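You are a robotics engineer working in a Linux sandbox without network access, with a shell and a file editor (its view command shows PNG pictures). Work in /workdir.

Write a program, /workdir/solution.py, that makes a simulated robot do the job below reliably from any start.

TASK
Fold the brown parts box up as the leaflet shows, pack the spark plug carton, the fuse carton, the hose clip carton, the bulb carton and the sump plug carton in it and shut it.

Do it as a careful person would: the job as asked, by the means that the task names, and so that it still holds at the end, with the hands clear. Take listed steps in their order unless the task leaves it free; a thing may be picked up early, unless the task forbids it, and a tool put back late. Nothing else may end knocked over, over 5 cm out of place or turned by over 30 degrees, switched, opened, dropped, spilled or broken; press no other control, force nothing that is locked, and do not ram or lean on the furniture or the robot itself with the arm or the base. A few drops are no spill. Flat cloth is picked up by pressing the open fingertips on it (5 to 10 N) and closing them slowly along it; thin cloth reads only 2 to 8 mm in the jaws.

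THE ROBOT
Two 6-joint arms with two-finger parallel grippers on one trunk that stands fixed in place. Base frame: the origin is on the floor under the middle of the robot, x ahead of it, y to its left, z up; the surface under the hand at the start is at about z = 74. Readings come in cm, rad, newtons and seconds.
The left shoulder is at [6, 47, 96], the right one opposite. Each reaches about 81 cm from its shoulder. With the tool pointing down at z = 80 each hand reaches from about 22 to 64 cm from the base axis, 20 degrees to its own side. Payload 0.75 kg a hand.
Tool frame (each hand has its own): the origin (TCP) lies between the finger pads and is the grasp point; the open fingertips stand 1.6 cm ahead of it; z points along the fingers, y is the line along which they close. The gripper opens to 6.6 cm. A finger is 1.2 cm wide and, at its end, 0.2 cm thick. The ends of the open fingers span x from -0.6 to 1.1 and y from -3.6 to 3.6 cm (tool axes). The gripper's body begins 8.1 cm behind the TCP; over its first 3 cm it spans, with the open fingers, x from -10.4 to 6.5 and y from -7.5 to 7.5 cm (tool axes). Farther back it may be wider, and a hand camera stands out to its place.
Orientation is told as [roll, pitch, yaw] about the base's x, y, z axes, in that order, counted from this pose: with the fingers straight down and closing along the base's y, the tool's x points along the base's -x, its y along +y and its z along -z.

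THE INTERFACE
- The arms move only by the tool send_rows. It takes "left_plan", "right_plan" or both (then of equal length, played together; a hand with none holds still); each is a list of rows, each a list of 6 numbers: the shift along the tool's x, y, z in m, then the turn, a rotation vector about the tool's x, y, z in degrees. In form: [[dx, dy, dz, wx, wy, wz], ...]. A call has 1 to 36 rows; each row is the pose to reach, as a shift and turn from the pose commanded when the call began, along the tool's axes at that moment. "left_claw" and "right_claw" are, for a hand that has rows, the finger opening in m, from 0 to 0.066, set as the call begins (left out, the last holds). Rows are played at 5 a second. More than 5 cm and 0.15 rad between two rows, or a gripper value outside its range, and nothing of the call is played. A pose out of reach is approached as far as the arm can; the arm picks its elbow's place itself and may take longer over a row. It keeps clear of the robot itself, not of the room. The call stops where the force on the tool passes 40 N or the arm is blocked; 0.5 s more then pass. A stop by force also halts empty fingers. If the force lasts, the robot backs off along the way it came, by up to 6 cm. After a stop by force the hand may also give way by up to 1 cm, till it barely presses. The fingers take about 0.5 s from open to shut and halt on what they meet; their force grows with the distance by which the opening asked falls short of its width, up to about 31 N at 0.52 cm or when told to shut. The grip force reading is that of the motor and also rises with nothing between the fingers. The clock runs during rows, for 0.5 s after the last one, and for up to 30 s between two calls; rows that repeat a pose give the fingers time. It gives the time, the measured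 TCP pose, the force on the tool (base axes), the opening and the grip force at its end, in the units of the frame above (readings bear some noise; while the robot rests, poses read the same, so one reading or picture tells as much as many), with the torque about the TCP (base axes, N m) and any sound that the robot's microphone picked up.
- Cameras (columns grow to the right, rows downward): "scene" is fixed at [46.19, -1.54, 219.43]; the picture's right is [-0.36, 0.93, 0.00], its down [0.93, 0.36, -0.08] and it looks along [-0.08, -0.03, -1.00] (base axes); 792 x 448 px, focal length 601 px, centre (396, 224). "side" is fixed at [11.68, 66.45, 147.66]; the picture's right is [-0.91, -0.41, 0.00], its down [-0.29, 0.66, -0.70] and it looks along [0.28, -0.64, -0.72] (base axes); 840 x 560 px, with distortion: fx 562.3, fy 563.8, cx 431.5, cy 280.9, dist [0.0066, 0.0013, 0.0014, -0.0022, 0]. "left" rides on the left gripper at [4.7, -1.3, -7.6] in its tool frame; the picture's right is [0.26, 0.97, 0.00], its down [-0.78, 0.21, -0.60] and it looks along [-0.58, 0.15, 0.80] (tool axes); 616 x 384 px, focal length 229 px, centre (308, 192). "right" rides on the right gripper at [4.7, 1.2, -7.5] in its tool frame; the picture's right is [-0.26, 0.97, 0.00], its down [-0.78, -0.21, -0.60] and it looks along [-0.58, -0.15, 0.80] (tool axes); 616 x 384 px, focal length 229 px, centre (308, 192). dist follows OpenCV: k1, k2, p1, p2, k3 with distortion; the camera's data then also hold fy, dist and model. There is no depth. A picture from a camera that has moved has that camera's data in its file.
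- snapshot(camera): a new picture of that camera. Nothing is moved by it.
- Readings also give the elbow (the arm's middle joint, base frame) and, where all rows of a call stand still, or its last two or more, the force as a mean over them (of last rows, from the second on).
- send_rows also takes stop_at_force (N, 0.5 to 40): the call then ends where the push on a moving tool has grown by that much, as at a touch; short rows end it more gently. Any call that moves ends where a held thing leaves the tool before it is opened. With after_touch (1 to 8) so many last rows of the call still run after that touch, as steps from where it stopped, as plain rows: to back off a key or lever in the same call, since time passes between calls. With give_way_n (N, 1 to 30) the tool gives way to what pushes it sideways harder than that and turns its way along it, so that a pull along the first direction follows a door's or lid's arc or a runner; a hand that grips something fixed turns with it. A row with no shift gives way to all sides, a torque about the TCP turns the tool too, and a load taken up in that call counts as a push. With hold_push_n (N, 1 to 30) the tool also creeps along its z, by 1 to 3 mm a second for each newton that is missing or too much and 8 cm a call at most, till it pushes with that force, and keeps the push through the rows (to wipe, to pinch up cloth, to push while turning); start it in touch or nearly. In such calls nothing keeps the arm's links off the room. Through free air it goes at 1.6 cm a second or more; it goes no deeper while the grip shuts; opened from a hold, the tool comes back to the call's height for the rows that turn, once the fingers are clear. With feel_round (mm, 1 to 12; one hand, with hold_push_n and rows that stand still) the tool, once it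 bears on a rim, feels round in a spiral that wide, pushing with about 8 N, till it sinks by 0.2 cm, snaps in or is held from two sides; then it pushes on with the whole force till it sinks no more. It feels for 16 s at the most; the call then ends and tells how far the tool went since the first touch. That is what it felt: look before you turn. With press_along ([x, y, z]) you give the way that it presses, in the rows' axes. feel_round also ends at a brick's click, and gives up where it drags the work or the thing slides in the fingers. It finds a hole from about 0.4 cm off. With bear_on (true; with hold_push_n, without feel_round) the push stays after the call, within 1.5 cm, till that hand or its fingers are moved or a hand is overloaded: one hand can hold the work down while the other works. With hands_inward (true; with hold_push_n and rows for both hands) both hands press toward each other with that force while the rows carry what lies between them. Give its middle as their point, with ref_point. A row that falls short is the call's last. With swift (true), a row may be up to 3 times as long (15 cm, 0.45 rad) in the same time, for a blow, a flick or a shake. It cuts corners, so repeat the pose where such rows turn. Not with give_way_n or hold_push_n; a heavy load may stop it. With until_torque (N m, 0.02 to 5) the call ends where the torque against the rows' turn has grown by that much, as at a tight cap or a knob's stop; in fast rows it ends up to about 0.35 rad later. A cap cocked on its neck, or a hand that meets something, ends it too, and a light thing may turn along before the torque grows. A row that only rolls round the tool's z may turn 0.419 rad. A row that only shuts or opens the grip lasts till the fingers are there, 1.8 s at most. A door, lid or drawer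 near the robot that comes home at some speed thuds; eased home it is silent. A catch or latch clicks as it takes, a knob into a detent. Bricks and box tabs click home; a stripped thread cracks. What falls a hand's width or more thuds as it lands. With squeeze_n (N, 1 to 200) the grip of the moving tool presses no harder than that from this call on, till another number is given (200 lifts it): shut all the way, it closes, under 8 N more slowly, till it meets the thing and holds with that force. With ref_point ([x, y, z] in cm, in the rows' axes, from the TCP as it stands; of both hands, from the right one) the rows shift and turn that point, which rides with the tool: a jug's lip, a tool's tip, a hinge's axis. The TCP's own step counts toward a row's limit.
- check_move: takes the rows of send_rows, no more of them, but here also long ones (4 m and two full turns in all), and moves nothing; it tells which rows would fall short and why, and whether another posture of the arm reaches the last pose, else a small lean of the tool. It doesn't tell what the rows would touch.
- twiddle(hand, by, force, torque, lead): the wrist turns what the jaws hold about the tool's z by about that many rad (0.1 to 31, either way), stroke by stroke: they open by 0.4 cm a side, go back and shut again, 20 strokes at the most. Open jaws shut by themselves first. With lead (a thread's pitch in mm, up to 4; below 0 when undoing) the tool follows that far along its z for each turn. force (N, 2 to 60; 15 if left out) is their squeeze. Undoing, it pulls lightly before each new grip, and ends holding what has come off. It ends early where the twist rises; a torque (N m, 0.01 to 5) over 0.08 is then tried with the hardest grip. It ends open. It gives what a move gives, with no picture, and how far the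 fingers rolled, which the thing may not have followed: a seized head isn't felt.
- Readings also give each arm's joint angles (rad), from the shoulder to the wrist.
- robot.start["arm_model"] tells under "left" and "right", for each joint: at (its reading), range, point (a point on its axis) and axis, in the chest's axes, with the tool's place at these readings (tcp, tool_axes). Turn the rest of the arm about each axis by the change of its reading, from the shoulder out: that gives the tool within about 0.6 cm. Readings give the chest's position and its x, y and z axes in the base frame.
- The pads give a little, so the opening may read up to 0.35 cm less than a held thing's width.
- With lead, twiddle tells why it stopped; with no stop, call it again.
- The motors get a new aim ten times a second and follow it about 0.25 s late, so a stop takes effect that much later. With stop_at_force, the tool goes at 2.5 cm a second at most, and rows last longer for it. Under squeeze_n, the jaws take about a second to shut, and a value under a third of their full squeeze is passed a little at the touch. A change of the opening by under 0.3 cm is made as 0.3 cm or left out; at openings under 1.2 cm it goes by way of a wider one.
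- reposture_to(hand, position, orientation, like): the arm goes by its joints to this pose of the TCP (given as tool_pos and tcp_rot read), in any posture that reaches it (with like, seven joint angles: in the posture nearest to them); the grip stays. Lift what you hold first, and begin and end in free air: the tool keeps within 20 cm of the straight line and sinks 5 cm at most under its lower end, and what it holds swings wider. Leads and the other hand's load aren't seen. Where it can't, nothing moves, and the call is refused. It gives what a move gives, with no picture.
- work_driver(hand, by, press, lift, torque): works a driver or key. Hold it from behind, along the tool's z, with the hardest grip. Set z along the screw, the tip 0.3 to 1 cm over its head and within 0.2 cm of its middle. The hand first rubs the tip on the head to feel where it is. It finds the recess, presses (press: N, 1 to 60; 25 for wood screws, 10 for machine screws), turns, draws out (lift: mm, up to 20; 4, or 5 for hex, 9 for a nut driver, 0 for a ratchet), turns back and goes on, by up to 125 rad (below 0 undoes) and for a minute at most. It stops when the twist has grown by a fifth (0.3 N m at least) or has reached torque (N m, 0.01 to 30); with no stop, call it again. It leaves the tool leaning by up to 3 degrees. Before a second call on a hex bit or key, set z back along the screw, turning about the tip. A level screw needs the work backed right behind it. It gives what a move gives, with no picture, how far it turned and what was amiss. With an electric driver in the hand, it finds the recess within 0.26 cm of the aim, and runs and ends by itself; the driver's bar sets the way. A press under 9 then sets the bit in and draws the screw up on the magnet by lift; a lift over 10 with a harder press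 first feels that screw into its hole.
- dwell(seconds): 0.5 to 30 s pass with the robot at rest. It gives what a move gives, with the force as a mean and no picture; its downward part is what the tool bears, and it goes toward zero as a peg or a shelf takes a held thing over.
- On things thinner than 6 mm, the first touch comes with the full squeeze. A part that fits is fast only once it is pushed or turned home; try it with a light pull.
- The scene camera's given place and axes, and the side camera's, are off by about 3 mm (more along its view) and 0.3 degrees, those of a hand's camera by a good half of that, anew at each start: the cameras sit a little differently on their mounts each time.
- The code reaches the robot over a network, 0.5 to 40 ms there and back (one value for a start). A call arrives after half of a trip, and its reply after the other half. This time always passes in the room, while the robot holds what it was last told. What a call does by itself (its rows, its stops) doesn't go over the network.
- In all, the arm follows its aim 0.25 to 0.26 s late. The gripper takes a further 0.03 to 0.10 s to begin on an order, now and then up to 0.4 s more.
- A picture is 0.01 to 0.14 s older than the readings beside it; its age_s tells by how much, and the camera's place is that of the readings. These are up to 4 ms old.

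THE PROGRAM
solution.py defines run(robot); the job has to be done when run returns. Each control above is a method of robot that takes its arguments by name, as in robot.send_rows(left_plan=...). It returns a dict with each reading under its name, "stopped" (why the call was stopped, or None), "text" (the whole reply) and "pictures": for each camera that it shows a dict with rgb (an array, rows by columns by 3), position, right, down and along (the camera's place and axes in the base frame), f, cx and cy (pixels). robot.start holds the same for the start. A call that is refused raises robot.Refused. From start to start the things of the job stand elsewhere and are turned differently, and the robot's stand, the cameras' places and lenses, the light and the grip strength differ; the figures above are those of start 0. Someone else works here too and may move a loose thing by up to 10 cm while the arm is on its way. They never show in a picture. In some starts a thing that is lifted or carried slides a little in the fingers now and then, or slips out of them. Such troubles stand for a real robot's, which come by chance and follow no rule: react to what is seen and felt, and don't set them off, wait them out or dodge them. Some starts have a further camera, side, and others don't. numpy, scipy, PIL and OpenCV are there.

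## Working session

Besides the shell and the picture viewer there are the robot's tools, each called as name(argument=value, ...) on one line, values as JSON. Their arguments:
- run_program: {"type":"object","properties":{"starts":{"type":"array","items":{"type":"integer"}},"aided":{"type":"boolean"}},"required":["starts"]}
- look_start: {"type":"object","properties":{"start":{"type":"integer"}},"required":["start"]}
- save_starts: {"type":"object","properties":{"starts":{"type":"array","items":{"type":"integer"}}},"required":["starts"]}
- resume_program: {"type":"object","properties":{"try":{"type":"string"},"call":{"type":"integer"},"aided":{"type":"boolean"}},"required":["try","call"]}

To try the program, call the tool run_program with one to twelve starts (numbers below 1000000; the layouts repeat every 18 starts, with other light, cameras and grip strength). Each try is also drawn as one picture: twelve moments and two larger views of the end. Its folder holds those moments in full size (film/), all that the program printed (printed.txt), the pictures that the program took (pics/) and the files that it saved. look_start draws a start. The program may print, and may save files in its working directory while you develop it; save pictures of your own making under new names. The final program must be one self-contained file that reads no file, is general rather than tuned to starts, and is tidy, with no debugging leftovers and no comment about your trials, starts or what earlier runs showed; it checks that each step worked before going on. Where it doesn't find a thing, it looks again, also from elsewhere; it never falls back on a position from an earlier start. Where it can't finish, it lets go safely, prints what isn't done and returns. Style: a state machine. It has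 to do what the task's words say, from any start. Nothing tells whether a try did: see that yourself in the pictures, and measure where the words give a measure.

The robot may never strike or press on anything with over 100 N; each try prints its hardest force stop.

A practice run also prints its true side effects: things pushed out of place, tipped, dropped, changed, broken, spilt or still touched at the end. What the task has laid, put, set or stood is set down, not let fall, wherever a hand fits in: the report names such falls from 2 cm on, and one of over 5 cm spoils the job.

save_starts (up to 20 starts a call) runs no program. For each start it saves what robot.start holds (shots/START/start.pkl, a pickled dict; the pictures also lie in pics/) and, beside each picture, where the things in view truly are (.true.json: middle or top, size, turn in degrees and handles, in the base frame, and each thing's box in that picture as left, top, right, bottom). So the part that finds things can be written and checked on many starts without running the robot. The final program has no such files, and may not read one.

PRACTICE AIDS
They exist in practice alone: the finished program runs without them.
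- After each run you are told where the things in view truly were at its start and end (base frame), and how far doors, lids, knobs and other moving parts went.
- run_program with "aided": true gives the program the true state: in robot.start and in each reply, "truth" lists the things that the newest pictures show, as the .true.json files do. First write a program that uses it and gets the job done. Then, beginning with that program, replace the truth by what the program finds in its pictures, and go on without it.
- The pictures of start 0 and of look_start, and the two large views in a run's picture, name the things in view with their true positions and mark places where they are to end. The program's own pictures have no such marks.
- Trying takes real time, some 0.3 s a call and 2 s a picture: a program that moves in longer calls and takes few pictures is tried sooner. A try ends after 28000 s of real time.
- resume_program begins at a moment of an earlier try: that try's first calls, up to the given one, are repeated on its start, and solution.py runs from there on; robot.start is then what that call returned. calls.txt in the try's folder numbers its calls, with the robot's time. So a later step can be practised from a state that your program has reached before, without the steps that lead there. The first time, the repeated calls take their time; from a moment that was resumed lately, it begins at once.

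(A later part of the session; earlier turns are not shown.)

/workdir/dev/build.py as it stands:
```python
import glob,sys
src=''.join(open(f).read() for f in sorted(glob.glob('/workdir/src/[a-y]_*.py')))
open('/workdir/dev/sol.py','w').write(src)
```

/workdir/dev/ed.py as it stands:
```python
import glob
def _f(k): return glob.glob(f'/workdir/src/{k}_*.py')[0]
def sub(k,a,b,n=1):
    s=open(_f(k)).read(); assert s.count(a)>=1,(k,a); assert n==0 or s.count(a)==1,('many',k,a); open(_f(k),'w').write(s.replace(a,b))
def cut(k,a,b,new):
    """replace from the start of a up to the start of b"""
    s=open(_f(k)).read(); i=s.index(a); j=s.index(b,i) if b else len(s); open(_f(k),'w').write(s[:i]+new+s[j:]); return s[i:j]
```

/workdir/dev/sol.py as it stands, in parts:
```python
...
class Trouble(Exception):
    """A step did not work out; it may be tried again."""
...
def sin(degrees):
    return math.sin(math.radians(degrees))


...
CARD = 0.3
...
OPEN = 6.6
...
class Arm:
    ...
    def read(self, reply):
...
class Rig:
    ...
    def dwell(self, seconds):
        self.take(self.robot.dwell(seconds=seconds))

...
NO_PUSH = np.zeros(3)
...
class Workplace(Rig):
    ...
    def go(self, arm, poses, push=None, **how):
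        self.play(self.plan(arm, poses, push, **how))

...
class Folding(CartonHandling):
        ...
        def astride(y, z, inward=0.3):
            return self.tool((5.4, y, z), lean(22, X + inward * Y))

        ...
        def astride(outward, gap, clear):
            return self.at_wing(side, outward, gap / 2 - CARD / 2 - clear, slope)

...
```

View /workdir/dev/va.png

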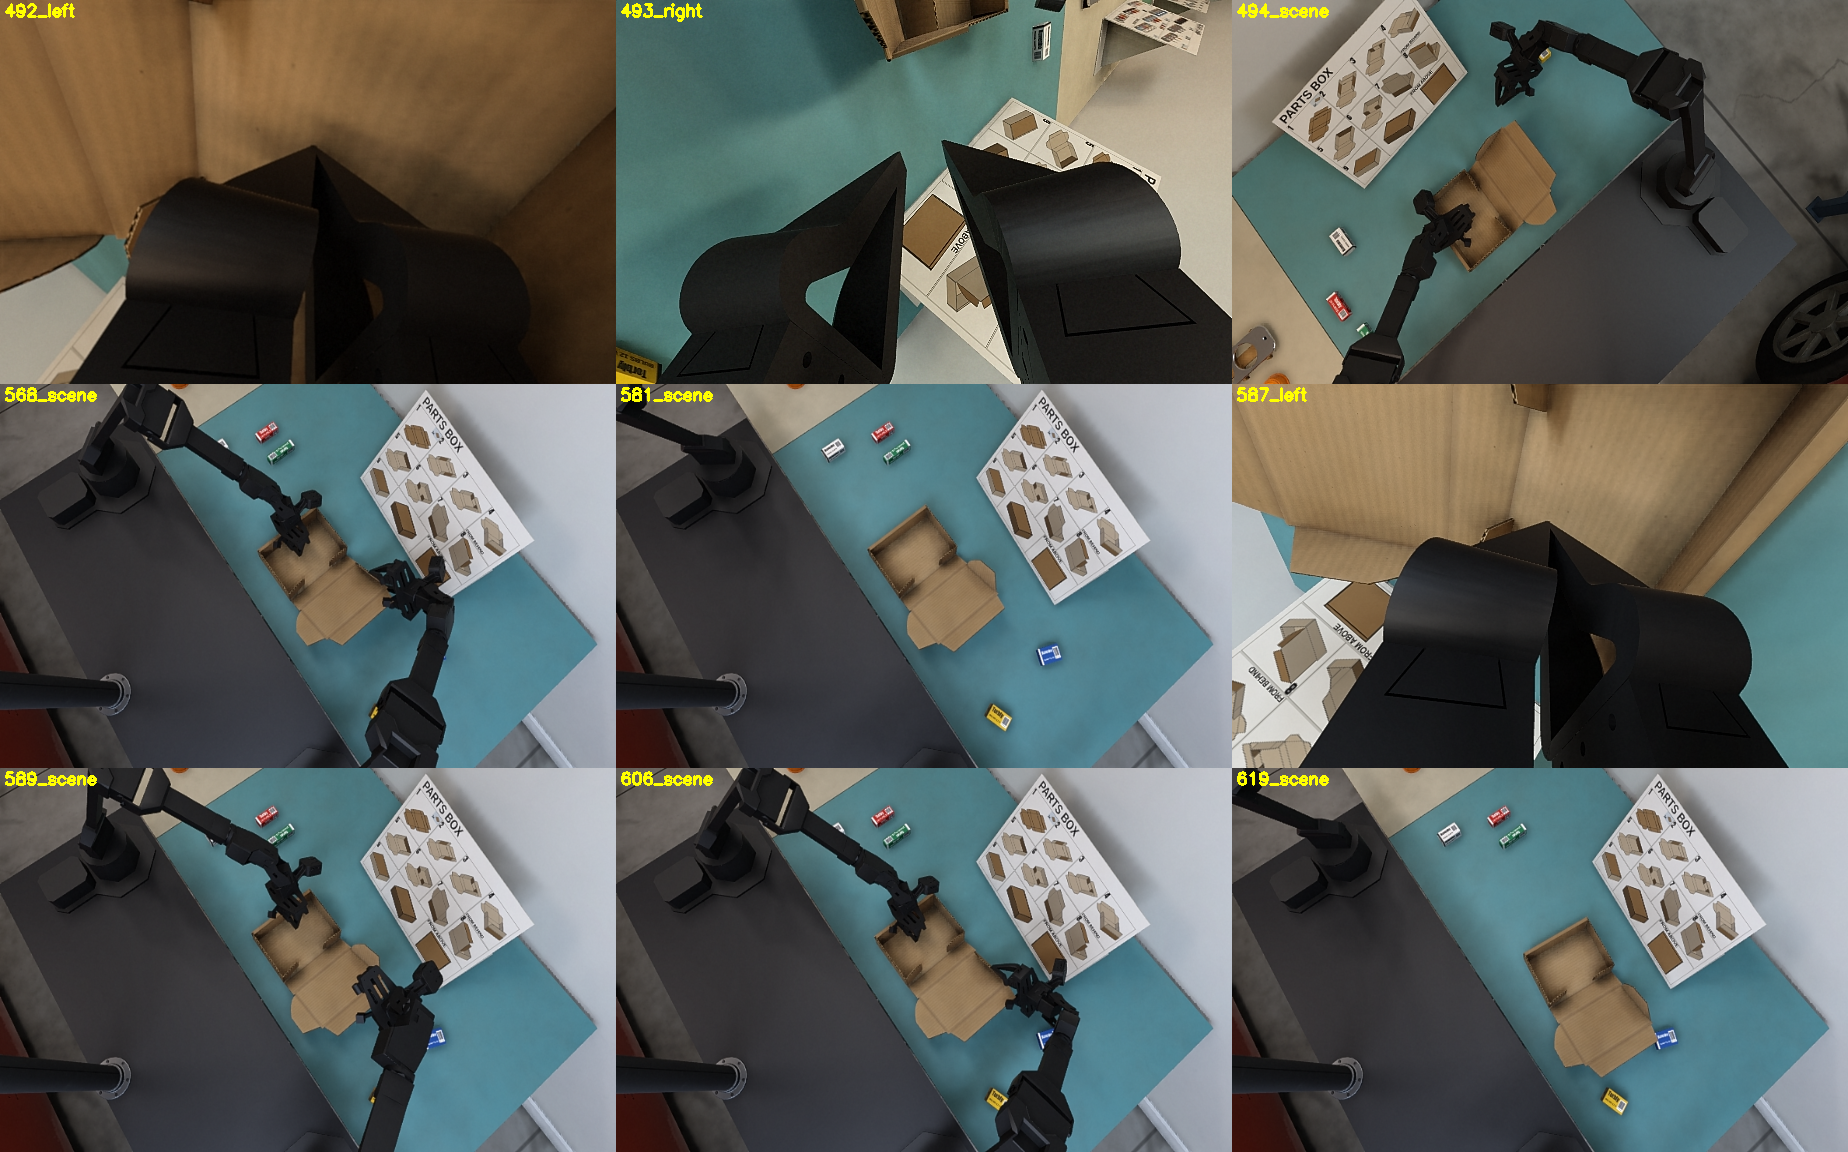

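```bash
cd /workdir/dev; diff src_096/f_folding.py ../src/f_folding.py; diff src_093/f_folding.py src_096/f_folding.py 2>&1 | grep -i -n "wide\|astride"; grep -n -A18 "def iron_wing" sol_093.py; cat devjob.py | head -70
```

```text
20a21,25
>     def __init__(self, robot):
>         super().__init__(robot)
>         self.pried = set()  # panels that need no prying when they are next taken
>         self.packing_place = PACKING_PLACE
> 
73c78,79
<         if gap() > gap_needed + 1.2:  # a smaller gap cannot be told from afar
---
>         if hinges[-1] in self.pried and gap() > gap_needed + 1.2:  # from afar, a flat panel can look lifted
>             self.pried.remove(hinges[-1])
78a85
>                 self.pried.add(hinges[-1])
370c377,378
<         arm, wide, narrow = self.rear, 4.4, 4.5 * sin(top) + CARD
---
>         arm, wing = self.rear, sided('wing', side)
>         wide, middle, narrow = 5.4, 4.4, 4.5 * sin(top) + CARD
376,378c384,389
<         self.come_in(arm, astride(5.2, wide, 1.1), wide)
<         self.go(arm, [astride(0.4, wide, 1.1)], -side * X, step=0.7, rest=1)
<         self.go(arm, [astride(-1.3, wide, 0.7)], step=0.4, rest=1)
---
>         self.come_in(arm, astride(4.5 * cos(self.box.angle[wing]) + 2.1, wide, 2.1), wide)
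>         if side > 0 and np.linalg.norm(arm.pose.p - arm.goal.p) > 0.9:  # the robot keeps the hand off its deck
>             self.packing_place = PACKING_PLACE._replace(x=min(self.box.centre[0] + 2, 38))
>             raise Trouble(f'the hand has no room beside the {wing}')
>         self.go(arm, [astride(0.4, wide, 2.1)], -side * X, step=0.7, rest=1)
>         self.go(arm, [astride(-1.3, middle, 0.7)], claw=middle, step=0.4, rest=1)
384c395
<         self.look({'back': (15, 75), sided('wing', side): (0, 125)}, arm)
---
>         self.look({'back': (15, 75), wing: (0, 125)}, arm)
1756:    def iron_wing(self, side, top):
1757-        """Slide the fingers in over a turned wing, one of them behind the lid, and so bend it over to an angle."""
1758-        arm, wide, narrow = self.rear, 4.4, 4.5 * sin(top) + CARD
1759-        slope = self.box.angle['back'] + self.box.angle['lid'] - 2
1760-
1761-        def astride(outward, gap, clear):
1762-            return self.at_wing(side, outward, gap / 2 - CARD / 2 - clear, slope)
1763-
1764-        self.come_in(arm, astride(5.2, wide, 1.1), wide)
1765-        self.go(arm, [astride(0.4, wide, 1.1)], -side * X, step=0.7, rest=1)
1766-        self.go(arm, [astride(-1.3, wide, 0.7)], step=0.4, rest=1)
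1767-        if np.linalg.norm(arm.pose.p - arm.goal.p) < 1.4:
1768-            self.go(arm, [astride(-3.4, narrow, 0.1)], claw=narrow, step=0.4, rest=1)
1769-            self.dwell(self.SET_TIME)
1770-        self.go(arm, [astride(3.5, narrow, 0.1)], NO_PUSH)  # if they opened now, they would catch the wing's edge
1771-        self.draw_back(arm, 8, rest=1)
1772-        self.look({'back': (15, 75), sided('wing', side): (0, 125)}, arm)
1773-
1774-    def crease_flap(self, top):
import sys, pickle, time, traceback, glob, functools, os
sys.path.insert(0,'/workdir/dev')
import sol
from sol import *
np.set_printoptions(precision=2,suppress=True,linewidth=200)
def truth_angles(T,mirror):
    m={'front':'front wall','top':'wall top','inner':'inner wall','back':'back wall','lid':'lid','flap':'lid flap'}
    for s in (1,-1):
        w='right' if s*mirror>0 else 'left'
        for p,q in (('side','side'),('front ear','front ear'),('back ear','back ear'),('wing','lid wing')): m[sided(p,s)]=f'{w} {q}'
    return {k:T['brown parts box '+v]['now'] for k,v in m.items() if 'brown parts box '+v in T}
class Proxy:
    def __init__(s,r): s.r=r; s.start=r.start; s.Refused=r.Refused; s.n=0; s.T={}; s.fresh={}; s.clock=0; s.job=None; s.watch=None; s.cams=['scene']; s.clicks=0
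    def __getattr__(s,name):
        f=getattr(s.r,name)
        def call(**k):
            s.n+=1; x=f(**k); s.clock=x.get('clock',s.clock)
            if x.get('truth'):
                t=x['truth']; s.fresh={a['name']:a for a in (t['things'] if isinstance(t,dict) else t)}; s.T.update(s.fresh)
            if x.get('stopped'): print(f'   !! call {s.n} stopped:',x['stopped'],'|',x['text'][:150].replace('\n',' '))
            for h in re.findall(r'heard:.*',x['text']): print(f'   !! call {s.n}',h); s.clicks+=h.count('click')
            if name!='snapshot':
                j=s.job; extra=''
                if s.watch:
                    new={}
                    for cam in s.cams:
                        y=s.r.snapshot(camera=cam); s.n+=1; t=y['truth']; new.update({a['name']:a for a in (t['things'] if isinstance(t,dict) else t)}); s.T.update(new)
                        pickle.dump(dict(n=s.n,tag=j.stack[-1] if j.stack else '',cam=cam,pic=y['pictures'][cam],T=dict(s.T)),open('watch.pkl','ab'))
                    t=truth_angles(new,j.box.mirror); b=s.T['brown parts box']
                    extra=f" || {j.box.local(np.array(b['centre']))[:2]} {math.degrees(wrap(math.radians(b['yaw'])-j.box.yaw)):.0f} "+' '.join(f"{t[h]:.1f}" if h in t else '?' for h in s.watch)
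                    if s.watch[:3]==['front','top','inner'] and all(h in t for h in s.watch[:3]):
                        P=j.on_inner_wall([t[h] for h in s.watch[:3]],5.17); extra+=f' foot {P[1]:.2f} {P[2]:.2f}'
                with open('trace.txt','a') as o:
                    for a in j.arms:
                        if name=='send_rows' and a.name+'_plan' in k:
                            b=j.box; L=(lambda p:b.local(p)) if b else (lambda p:p); A=b.axes if b else np.eye(3)
                            q=np.delete(x[a.name+'_joint angles'],2); P=a.forward(q+a.offset)
                            o.write(f"{s.n} {s.clock:.0f} {'/'.join(j.stack[-2:])} {a.name[0]} rows {len(k[a.name+'_plan'])} goal {L(a.goal.p)} off {(P.p-a.goal.p)@A} F {np.array(x[a.name+'_ft_force'])@A} push {a.push@A} gap {x[a.name+'_finger_gap']}{extra}\n")
            return x
        return call
class Dev(Job):
    stack=[]
    def __init__(s,robot):
        p=Proxy(robot); p.start=dict(p.start); p.start.setdefault('pictures',{}); super().__init__(p); p.job=s; s.pics=[]
    def keep(s,tag):
        d={k:v for k,v in s.__dict__.items() if k not in('robot','pics') and not callable(v)}
        pickle.dump((s.robot.n,tag,d),open('states.pkl','ab'))
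    def resume(s,run,n):
        f=open(glob.glob(f'/workdir/runs/{run:03d}_start{startno()}/states.pkl')[0],'rb'); st=None
        while True:
            try: k,tag,d=pickle.load(f)
            except EOFError: break
            if k==n: st=d
        s.gains={c:1.0 for c in ('scene','left','right','side')}; s.__dict__.update(st); s.robot.n=n
    def logpic(s,p,cam):
        pickle.dump(dict(n=s.robot.n,tag='/'.join(s.stack[-2:]),cam=cam,pic=p.data,pose=tuple(p.pose),slack=p.slack,box=copy.deepcopy(s.box),cartons=copy.deepcopy(s.cartons),T=dict(s.robot.T),fresh=list(s.robot.fresh),arms=copy.deepcopy(s.arms)),open('log.pkl','ab')); return p
    def hand_picture(s,arm): return s.logpic(super().hand_picture(arm),arm.name)
    def scene_picture(s): return s.logpic(super().scene_picture(),'scene')
    def boxerr(s):
        b=s.robot.T.get('brown parts box'); o=f'box {s.box.centre[:2]} {math.degrees(s.box.yaw):.1f}'
        if b: o+=f" err {s.box.centre[:2]-b['centre'][:2]} {math.degrees(wrap(s.box.yaw-math.radians(b['yaw']))):.1f}"
        return o
    def look(s,ranges=None,viewer=None,*a,**k):
        r=super().look(ranges,viewer,*a,**k); t=truth_angles(s.robot.T,s.box.mirror)
        print(f'      look@{s.robot.n}',s.boxerr(),' '.join(f"{h}={r[h]:.0f}({t.get(h,'')})" for h in HINGES if h in (ranges or {}) or abs(t.get(h,r[h])-r[h])>7)); return r
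    def carterr(s,c):
        t=s.robot.T.get(c.name+' carton'); o=f'{c.name} {c.pose.p} {c.size}'
        if t: o+=f" err {c.pose.p-t['centre']} {(math.degrees(math.atan2(c.pose.R[1,0],c.pose.R[0,0]))-t['yaw']+90)%180-90:.0f} tilt {t.get('tilt')}"
        return o
    def spot(s,arm,c,*a,**k):
```

```bash
cd /workdir/dev; python - <<'E'
from ed import *
sub('f', "        wide, middle, narrow = 5.4, 4.4, 4.5 * sin(top) + CARD\n", "        wide, narrow = 4.4, 4.5 * sin(top) + CARD  # any wider, and the wing could stand edgewise in the jaws\n")
sub('f', "+ 2.1, wide, 2.1), wide)", "+ 2.1, wide, 1.1), wide)")
sub('f', "astride(0.4, wide, 2.1)", "astride(0.4, wide, 1.1)")
sub('f', "[astride(-1.3, middle, 0.7)], claw=middle, step=0.4", "[astride(-1.3, wide, 0.7)], step=0.4")
sub('f', """            self.dwell(self.SET_TIME)
        self.go(arm, [astride(3.5, narrow, 0.1)], NO_PUSH)""", """            if arm.gap > 4:
                self.go(arm, [astride(0.4, OPEN, 1.1)], NO_PUSH, claw=OPEN, rest=2)
                raise Trouble(f'the {wing} stands edgewise between the fingers')
            self.dwell(self.SET_TIME)
        self.go(arm, [astride(3.5, narrow, 0.1)], NO_PUSH)""")
E
python build.py; sed -n '/def iron_wing/,/def crease_flap/p' sol.py; awk 'length>120' sol.py | wc -l; ls -l --time-style=full-iso ../runs/100_start*/film.png | awk '{print $7,$9}'; grep -h "iron_wing" ../runs/09[789]*/trace.txt | awk '{print $NF}' | tr '\n' ' '; grep -n "gap" dry2.py | head
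```

```text
    def iron_wing(self, side, top):
        """Slide the fingers in over a turned wing, one of them behind the lid, and so bend it over to an angle."""
        arm, wing = self.rear, sided('wing', side)
        wide, narrow = 4.4, 4.5 * sin(top) + CARD  # any wider, and the wing could stand edgewise in the jaws
        slope = self.box.angle['back'] + self.box.angle['lid'] - 2

        def astride(outward, gap, clear):
            return self.at_wing(side, outward, gap / 2 - CARD / 2 - clear, slope)

        self.come_in(arm, astride(4.5 * cos(self.box.angle[wing]) + 2.1, wide, 1.1), wide)
        if side > 0 and np.linalg.norm(arm.pose.p - arm.goal.p) > 0.9:  # the robot keeps the hand off its deck
            self.packing_place = PACKING_PLACE._replace(x=min(self.box.centre[0] + 2, 38))
            raise Trouble(f'the hand has no room beside the {wing}')
        self.go(arm, [astride(0.4, wide, 1.1)], -side * X, step=0.7, rest=1)
        self.go(arm, [astride(-1.3, wide, 0.7)], step=0.4, rest=1)
        if np.linalg.norm(arm.pose.p - arm.goal.p) < 1.4:
            self.go(arm, [astride(-3.4, narrow, 0.1)], claw=narrow, step=0.4, rest=1)
            if arm.gap > 4:
                self.go(arm, [astride(0.4, OPEN, 1.1)], NO_PUSH, claw=OPEN, rest=2)
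                raise Trouble(f'the {wing} stands edgewise between the fingers')
            self.dwell(self.SET_TIME)
        self.go(arm, [astride(3.5, narrow, 0.1)], NO_PUSH)  # if they opened now, they would catch the wing's edge
        self.draw_back(arm, 8, rest=1)
        self.look({'back': (15, 75), wing: (0, 125)}, arm)

    def crease_flap(self, top):
0
00:00:00.000000000 ../runs/100_start110/film.png
00:00:00.000000000 ../runs/100_start111/film.png
00:00:00.000000000 ../runs/100_start113/film.png
00:00:00.000000000 ../runs/100_start114/film.png
00:00:00.000000000 ../runs/100_start115/film.png
00:00:00.000000000 ../runs/100_start116/film.png
00:00:00.000000000 ../runs/100_start117/film.png
00:00:00.000000000 ../runs/100_start118/film.png
00:00:00.000000000 ../runs/100_start119/film.png
00:00:00.000000000 ../runs/100_start120/film.png
00:00:00.000000000 ../runs/100_start122/film.png
00:00:00.000000000 ../runs/100_start123/film.png
63.5 63.5 63.5 100.5 122.2 149.9 152.5 152.5 157.9 94.6 94.6 62.9 62.9 62.9 99.0 121.8 66.4 66.4 66.4 66.4 66.4 98.8 120.2 147.2 147.1 147.1 154.5 93.7 92.7 63.6 63.6 63.6 101.7 122.8 147.4 148.2 148.2 156.8 93.4 93.4 62.5 62.5 62.5 98.8 120.0 150.4 147.5 147.5 154.7 93.3 92.7 63.6 63.6 63.6 99.3 121.8 148.2 150.6 150.6 155.6 90.5 90.5 62.7 62.7 62.7 62.7 97.7 117.9 154.6 92.5 92.5 92.5 92.5 63.5 63.5 63.5 100.4 120.5 157.4 142.3 142.3 152.8 89.6 89.6 62.5 62.5 62.5 95.9 116.9 143.2 144.2 144.2 152.3 91.1 91.1 5.41 5.41 5.41 5.41 4.4 2.02 0.0 2.01 2.01 1.96 1.96 5.42 5.42 5.42 5.39 5.39 5.39 5.39 4.38 1.86 0.0 1.83 1.86 2.09 2.09 5.42 5.42 5.42 5.42 4.44 1.86 1.8 1.8 5.41 5.41 5.41 5.41 4.4 1.85 0.0 1.83 1.83 2.07 2.07 5.46 5.46 5.46 5.46 5.37 5.37 5.39 5.39 4.38 2.05 1.98 0.0 1.98 1.98 1.98 5.42 5.42 5.42 5.42 4.42 1.85 2.11 0.0 2.11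 1.85 1.85 5.45 5.45 5.45 5.45 4.44 1.82 1.82 0.0 1.92 1.85 1.85 58:            if p.claw is not None: p.arm.gap=max(p.claw,s.cw)
67:            P={A:A.pose.p+gripper_points(A.gap)@A.pose.R.T for A in s.arms}
71:                A=p.arm; x=P[A]; b=x[gripper_points(A.gap)[:,2]<-7]; w['low']=min(w['low'],b[:,2].min()-74)
```

```bash
cd /workdir/dev; python -c "import ast;ast.parse(open('sol.py').read())" && diff sol_100.py sol.py; cmp sol_100.py ../solution.py && echo "solution.py is still the version of the last batch"; ls ../runs | tail -3; pgrep -af python | head
```

```text
1796c1796
<         wide, middle, narrow = 5.4, 4.4, 4.5 * sin(top) + CARD
---
>         wide, narrow = 4.4, 4.5 * sin(top) + CARD  # any wider, and the wing could stand edgewise in the jaws
1802c1802
<         self.come_in(arm, astride(4.5 * cos(self.box.angle[wing]) + 2.1, wide, 2.1), wide)
---
>         self.come_in(arm, astride(4.5 * cos(self.box.angle[wing]) + 2.1, wide, 1.1), wide)
1806,1807c1806,1807
<         self.go(arm, [astride(0.4, wide, 2.1)], -side * X, step=0.7, rest=1)
<         self.go(arm, [astride(-1.3, middle, 0.7)], claw=middle, step=0.4, rest=1)
---
>         self.go(arm, [astride(0.4, wide, 1.1)], -side * X, step=0.7, rest=1)
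>         self.go(arm, [astride(-1.3, wide, 0.7)], step=0.4, rest=1)
1809a1810,1812
>             if arm.gap > 4:
>                 self.go(arm, [astride(0.4, OPEN, 1.1)], NO_PUSH, claw=OPEN, rest=2)
>                 raise Trouble(f'the {wing} stands edgewise between the fingers')
solution.py is still the version of the last batch
100_start120
100_start122
100_start123
```

```bash
cd /workdir/dev; cp sol.py ../solution.py; cp sol.py sol_101.py
```

```text
(no output)
```

run_program(starts=[129,130,124])

```text
start 129: the program ran to its end; ended at 1128 s after 694 calls; force stops 0; side effects: none; picture: runs/101_start129/film.png
truly, at the start (base frame, cm): brown parts box middle [38.7, 0.5, 74.1], turned 162.0 degrees; spark plug carton middle [49.2, 24.2, 75.1], turned -124.0 degrees; brown parts box inside top [38.7, 0.4, 74.3], turned 162.0 degrees; fuse carton middle [40.1, 28.9, 75.0], turned -97.0 degrees; hose clip carton middle [33.0, 26.3, 75.2], turned -98.0 degrees; bulb carton middle [30.3, -42.7, 75.1], turned -70.0 degrees; sump plug carton middle [49.6, -41.0, 75.1], turned -22.0 degrees; brown parts box back wall middle [35.6, -9.0, 74.1], turned to -0.0 degrees (shut 90.0, open 0.0); brown parts box right front ear middle [29.7, 14.1, 74.1], turned to -0.0 degrees (shut 90.0, open 0.0); brown parts box lid middle [32.6, -18.1, 74.1], turned to -0.0 degrees (shut 90.0, open 0.0); brown parts box right back ear middle [23.4, -4.9, 74.1], turned to 0.0 degrees (shut 90.0, open 0.0); brown parts box right lid wing middle [21.4, -14.7, 74.1], turned to 0.0 degrees (shut 90.0, open 0.0); brown parts box wall top middle [42.9, 12.9, 74.1], turned to -0.0 degrees (shut 90.0, open 0.0); brown parts box front wall middle [41.9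, 10.1, 74.1], turned to -0.0 degrees (shut 90.0, open 0.0); brown parts box right side middle [26.6, 4.6, 74.1], turned to 0.0 degrees (shut 90.0, open 0.0); brown parts box inner wall middle [43.8, 15.7, 74.1], turned to -0.0 degrees (shut 90.0, open 0.0)
truly, at the end (base frame, cm): brown parts box middle [35.8, 2.4, 74.1], turned -179.0 degrees; spark plug carton middle [39.7, 5.1, 75.4], turned -179.0 degrees; brown parts box inside top [35.8, 2.2, 74.3], turned -179.0 degrees; fuse carton middle [31.0, 5.0, 75.3], turned 1.0 degrees; hose clip carton middle [35.9, -0.4, 75.5], turned -90.0 degrees; bulb carton middle [40.6, -0.1, 75.4], turned 91.0 degrees; sump plug carton middle [30.7, 0.0, 75.4], turned 91.0 degrees; amber lens middle [37.8, 71.2, 75.9], turned -90.0 degrees; chrome bezel middle [48.8, 79.6, 76.0], turned -90.0 degrees; bezel rest middle [48.8, 79.6, 74.8], turned -90.0 degrees
truly, parts that move: brown parts box back wall turns from 90 (shut) to 0 (open) degrees: -0 at the start, -2.5 to 90.6 on the way, 87.1 at the end; brown parts box right front ear turns from 90 (shut) to 0 (open) degrees: -0 at the start, -59.1 to 151.2 on the way, 89.6 at the end; brown parts box lid turns from 90 (shut) to 0 (open) degrees: -0 at the start, -1.3 to 94.7 on the way, 94.7 at the end; brown parts box right back ear turns from 90 (shut) to 0 (open) degrees: 0 at the start, -62.1 to 163.9 on the way, 96.9 at the end; brown parts box right lid wing turns from 90 (shut) to 0 (open) degrees: 0 at the start, 0 to 151.7 on the way, 90.3 at the end; brown parts box wall top turns from 90 (shut) to 0 (open) degrees: -0 at the start, -0.5 to 94.3 on the way, 91.3 at the end; brown parts box front wall turns from 90 (shut) to 0 (open) degrees: -0 at the start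, -0 to 90.6 on the way, 89.5 at the end; brown parts box right side turns from 90 (shut) to 0 (open) degrees: 0 at the start, 0 to 155.9 on the way, 90.3 at the end
The box is folded, packed and shut.

start 130: the program ran to its end; ended at 1169 s after 713 calls; force stops 1, the hardest at 40 N; side effects: none; picture: runs/101_start130/film.png
truly, at the start (base frame, cm): brown parts box middle [35.8, 2.8, 74.1], turned 173.0 degrees; spark plug carton middle [38.2, 27.9, 75.1], turned 137.0 degrees; brown parts box inside top [35.8, 2.7, 74.3], turned 173.0 degrees; fuse carton middle [26.9, 43.8, 75.0], turned -16.0 degrees; hose clip carton middle [61.6, 23.2, 75.2], turned -3.0 degrees; bulb carton middle [24.4, -45.3, 75.1], turned -106.0 degrees; sump plug carton middle [42.6, -40.3, 75.1], turned -117.0 degrees; brown parts box front wall middle [37.1, 12.8, 74.1], turned to -0.0 degrees (shut 90.0, open 0.0); brown parts box wall top middle [37.5, 15.8, 74.1], turned to -0.0 degrees (shut 90.0, open 0.0); brown parts box inner wall middle [37.9, 18.7, 74.1], turned to -0.0 degrees (shut 90.0, open 0.0); brown parts box right front ear middle [24.4, 14.4, 74.1], turned to -0.0 degrees (shut 90.0, open 0.0); brown parts box lid middle [33.3, -16.6, 74.1], turned to 0.0 degrees (shut 90.0, open 0.0); brown parts box right side middle [23.1, 4.5, 74.1], turned to 0.0 degrees (shut 90.0, open 0.0); brown parts box back wall middle [34.5, -7.2, 74.1], turned to -0.0 degrees (shut 90.0, open 0.0); brown parts box right lid wing middle [21.6, -15.4, 74.1], turned to 0.0 degrees (shut 90.0, open 0.0); brown parts box lid flap middle [32.1, -25.7, 74.1], turned to 0.0 degrees (shut 90.0, open 0.0)
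truly, at the end (base frame, cm): brown parts box middle [35.3, 1.1, 74.1], turned 172.0 degrees; spark plug carton middle [39.5, 3.5, 75.4], turned 173.0 degrees; brown parts box inside top [35.3, 0.9, 74.3], turned 172.0 degrees; fuse carton middle [31.0, 4.4, 75.3], turned -8.0 degrees; hose clip carton middle [35.1, -1.4, 75.5], turned -98.0 degrees; bulb carton middle [39.8, -2.6, 75.4], turned -98.0 degrees; sump plug carton middle [29.9, -0.9, 75.4], turned -98.0 degrees; amber lens middle [37.8, 76.2, 75.9], turned -90.0 degrees; clear lens middle [37.8, 85.9, 75.9], turned -90.0 degrees; chrome bezel middle [48.8, 84.6, 76.0], turned -90.0 degrees; red lens middle [37.8, 95.6, 75.9], turned -90.0 degrees
truly, parts that move: brown parts box front wall turns from 90 (shut) to 0 (open) degrees: -0 at the start, -0 to 90.6 on the way, 89.5 at the end; brown parts box wall top turns from 90 (shut) to 0 (open) degrees: -0 at the start, -0.3 to 94.2 on the way, 89.7 at the end; brown parts box inner wall turns from 90 (shut) to 0 (open) degrees: -0 at the start, -0.1 to 139.7 on the way, 89.6 at the end; brown parts box right front ear turns from 90 (shut) to 0 (open) degrees: -0 at the start, -59.8 to 150.9 on the way, 89.6 at the end; brown parts box lid turns from 90 (shut) to 0 (open) degrees: 0 at the start, -0.1 to 93.8 on the way, 93.8 at the end; brown parts box right side turns from 90 (shut) to 0 (open) degrees: 0 at the start, 0 to 155.2 on the way, 89.7 at the end; brown parts box back wall turns from 90 (shut) to 0 (open) degrees: -0 at the start, -1.5 to 90.6 on the way, 89 at the end; brown parts box right lid wing turns from 90 (shut) to 0 (open) degrees: 0 at the start, 0 to 164.7 on the way, 98.7 at the end
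Could not fold the sides up: stopped in row 2 (right hand): the force on the tool passed its limit at 40 N (the readings are from after the stop); the commanded pose is now the measured one
The box is folded, packed and shut.

start 124: the program ran to its end; ended at 1171 s after 727 calls; force stops 0; side effects: none; picture: runs/101_start124/film.png
truly, at the start (base frame, cm): brown parts box middle [41.2, 6.2, 74.1], turned 162.0 degrees; spark plug carton middle [36.1, 35.3, 75.1], turned -131.0 degrees; brown parts box inside top [41.1, 6.1, 74.3], turned 162.0 degrees; fuse carton middle [25.1, 29.9, 75.0], turned -62.0 degrees; hose clip carton middle [49.1, 33.7, 75.2], turned -102.0 degrees; bulb carton middle [29.6, -40.0, 75.1], turned 147.0 degrees; sump plug carton middle [46.3, -32.6, 75.1], turned 28.0 degrees; brown parts box lid middle [35.2, -12.4, 74.1], turned to 0.0 degrees (shut 90.0, open 0.0); brown parts box back wall middle [38.1, -3.4, 74.1], turned to -0.0 degrees (shut 90.0, open 0.0); brown parts box right lid wing middle [23.9, -9.2, 74.1], turned to 0.0 degrees (shut 90.0, open 0.0); brown parts box right back ear middle [25.9, 0.6, 74.1], turned to 0.0 degrees (shut 90.0, open 0.0); brown parts box right front ear middle [32.1, 19.7, 74.1], turned to -0.0 degrees (shut 90.0, open 0.0); brown parts box lid flap middle [32.4, -21.1, 74.1], turned to 0.0 degrees (shut 90.0, open 0.0); brown parts box left lid wing middle [46.2, -16.3, 74.1], turned to 0.0 degrees (shut 90.0, open 0.0); brown parts box wall top middle [45.2, 18.7, 74.1], turned to -0.0 degrees (shut 90.0, open 0.0); brown parts box front wall middle [44.3, 15.8, 74.1], turned to -0.0 degrees (shut 90.0, open 0.0)
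truly, at the end (base frame, cm): brown parts box middle [37.8, 1.0, 74.1], turned -177.0 degrees; spark plug carton middle [41.4, 4.0, 75.4], turned -176.0 degrees; fuse carton middle [32.6, 3.2, 75.3], turned 4.0 degrees; hose clip carton middle [37.9, -2.1, 75.5], turned -86.0 degrees; bulb carton middle [42.0, -1.7, 75.4], turned 94.0 degrees; sump plug carton middle [32.7, -2.1, 75.4], turned 94.0 degrees; amber lens middle [37.8, 76.2, 75.9], turned -90.0 degrees; clear lens middle [37.8, 85.9, 75.9], turned -90.0 degrees; chrome bezel middle [48.8, 84.6, 76.0], turned -90.0 degrees; red lens middle [37.8, 95.6, 75.9], turned -90.0 degrees; bezel rest middle [48.8, 84.6, 74.8], turned -90.0 degrees
truly, parts that move: brown parts box lid turns from 90 (shut) to 0 (open) degrees: 0 at the start, -1.5 to 94.6 on the way, 94.6 at the end; brown parts box back wall turns from 90 (shut) to 0 (open) degrees: -0 at the start, -2.1 to 90.5 on the way, 87.8 at the end; brown parts box right lid wing turns from 90 (shut) to 0 (open) degrees: 0 at the start, 0 to 155.8 on the way, 92.6 at the end; brown parts box right back ear turns from 90 (shut) to 0 (open) degrees: 0 at the start, -62 to 160.1 on the way, 94.5 at the end; brown parts box right front ear turns from 90 (shut) to 0 (open) degrees: -0 at the start, -57.7 to 151.1 on the way, 89.6 at the end; brown parts box lid flap turns from 90 (shut) to 0 (open) degrees: 0 at the start, -19.2 to 121.1 on the way, 85.2 at the end; brown parts box left lid wing turns from 90 (shut) to 0 (open) degrees: 0 at the start, 0 to 157.8 on the way, 93.7 at the end; brown parts box wall top turns from 90 (shut) to 0 (open) degrees: -0 at the start, -0.4 to 94.9 on the way, 90.9 at the end
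The box is folded, packed and shut.
```

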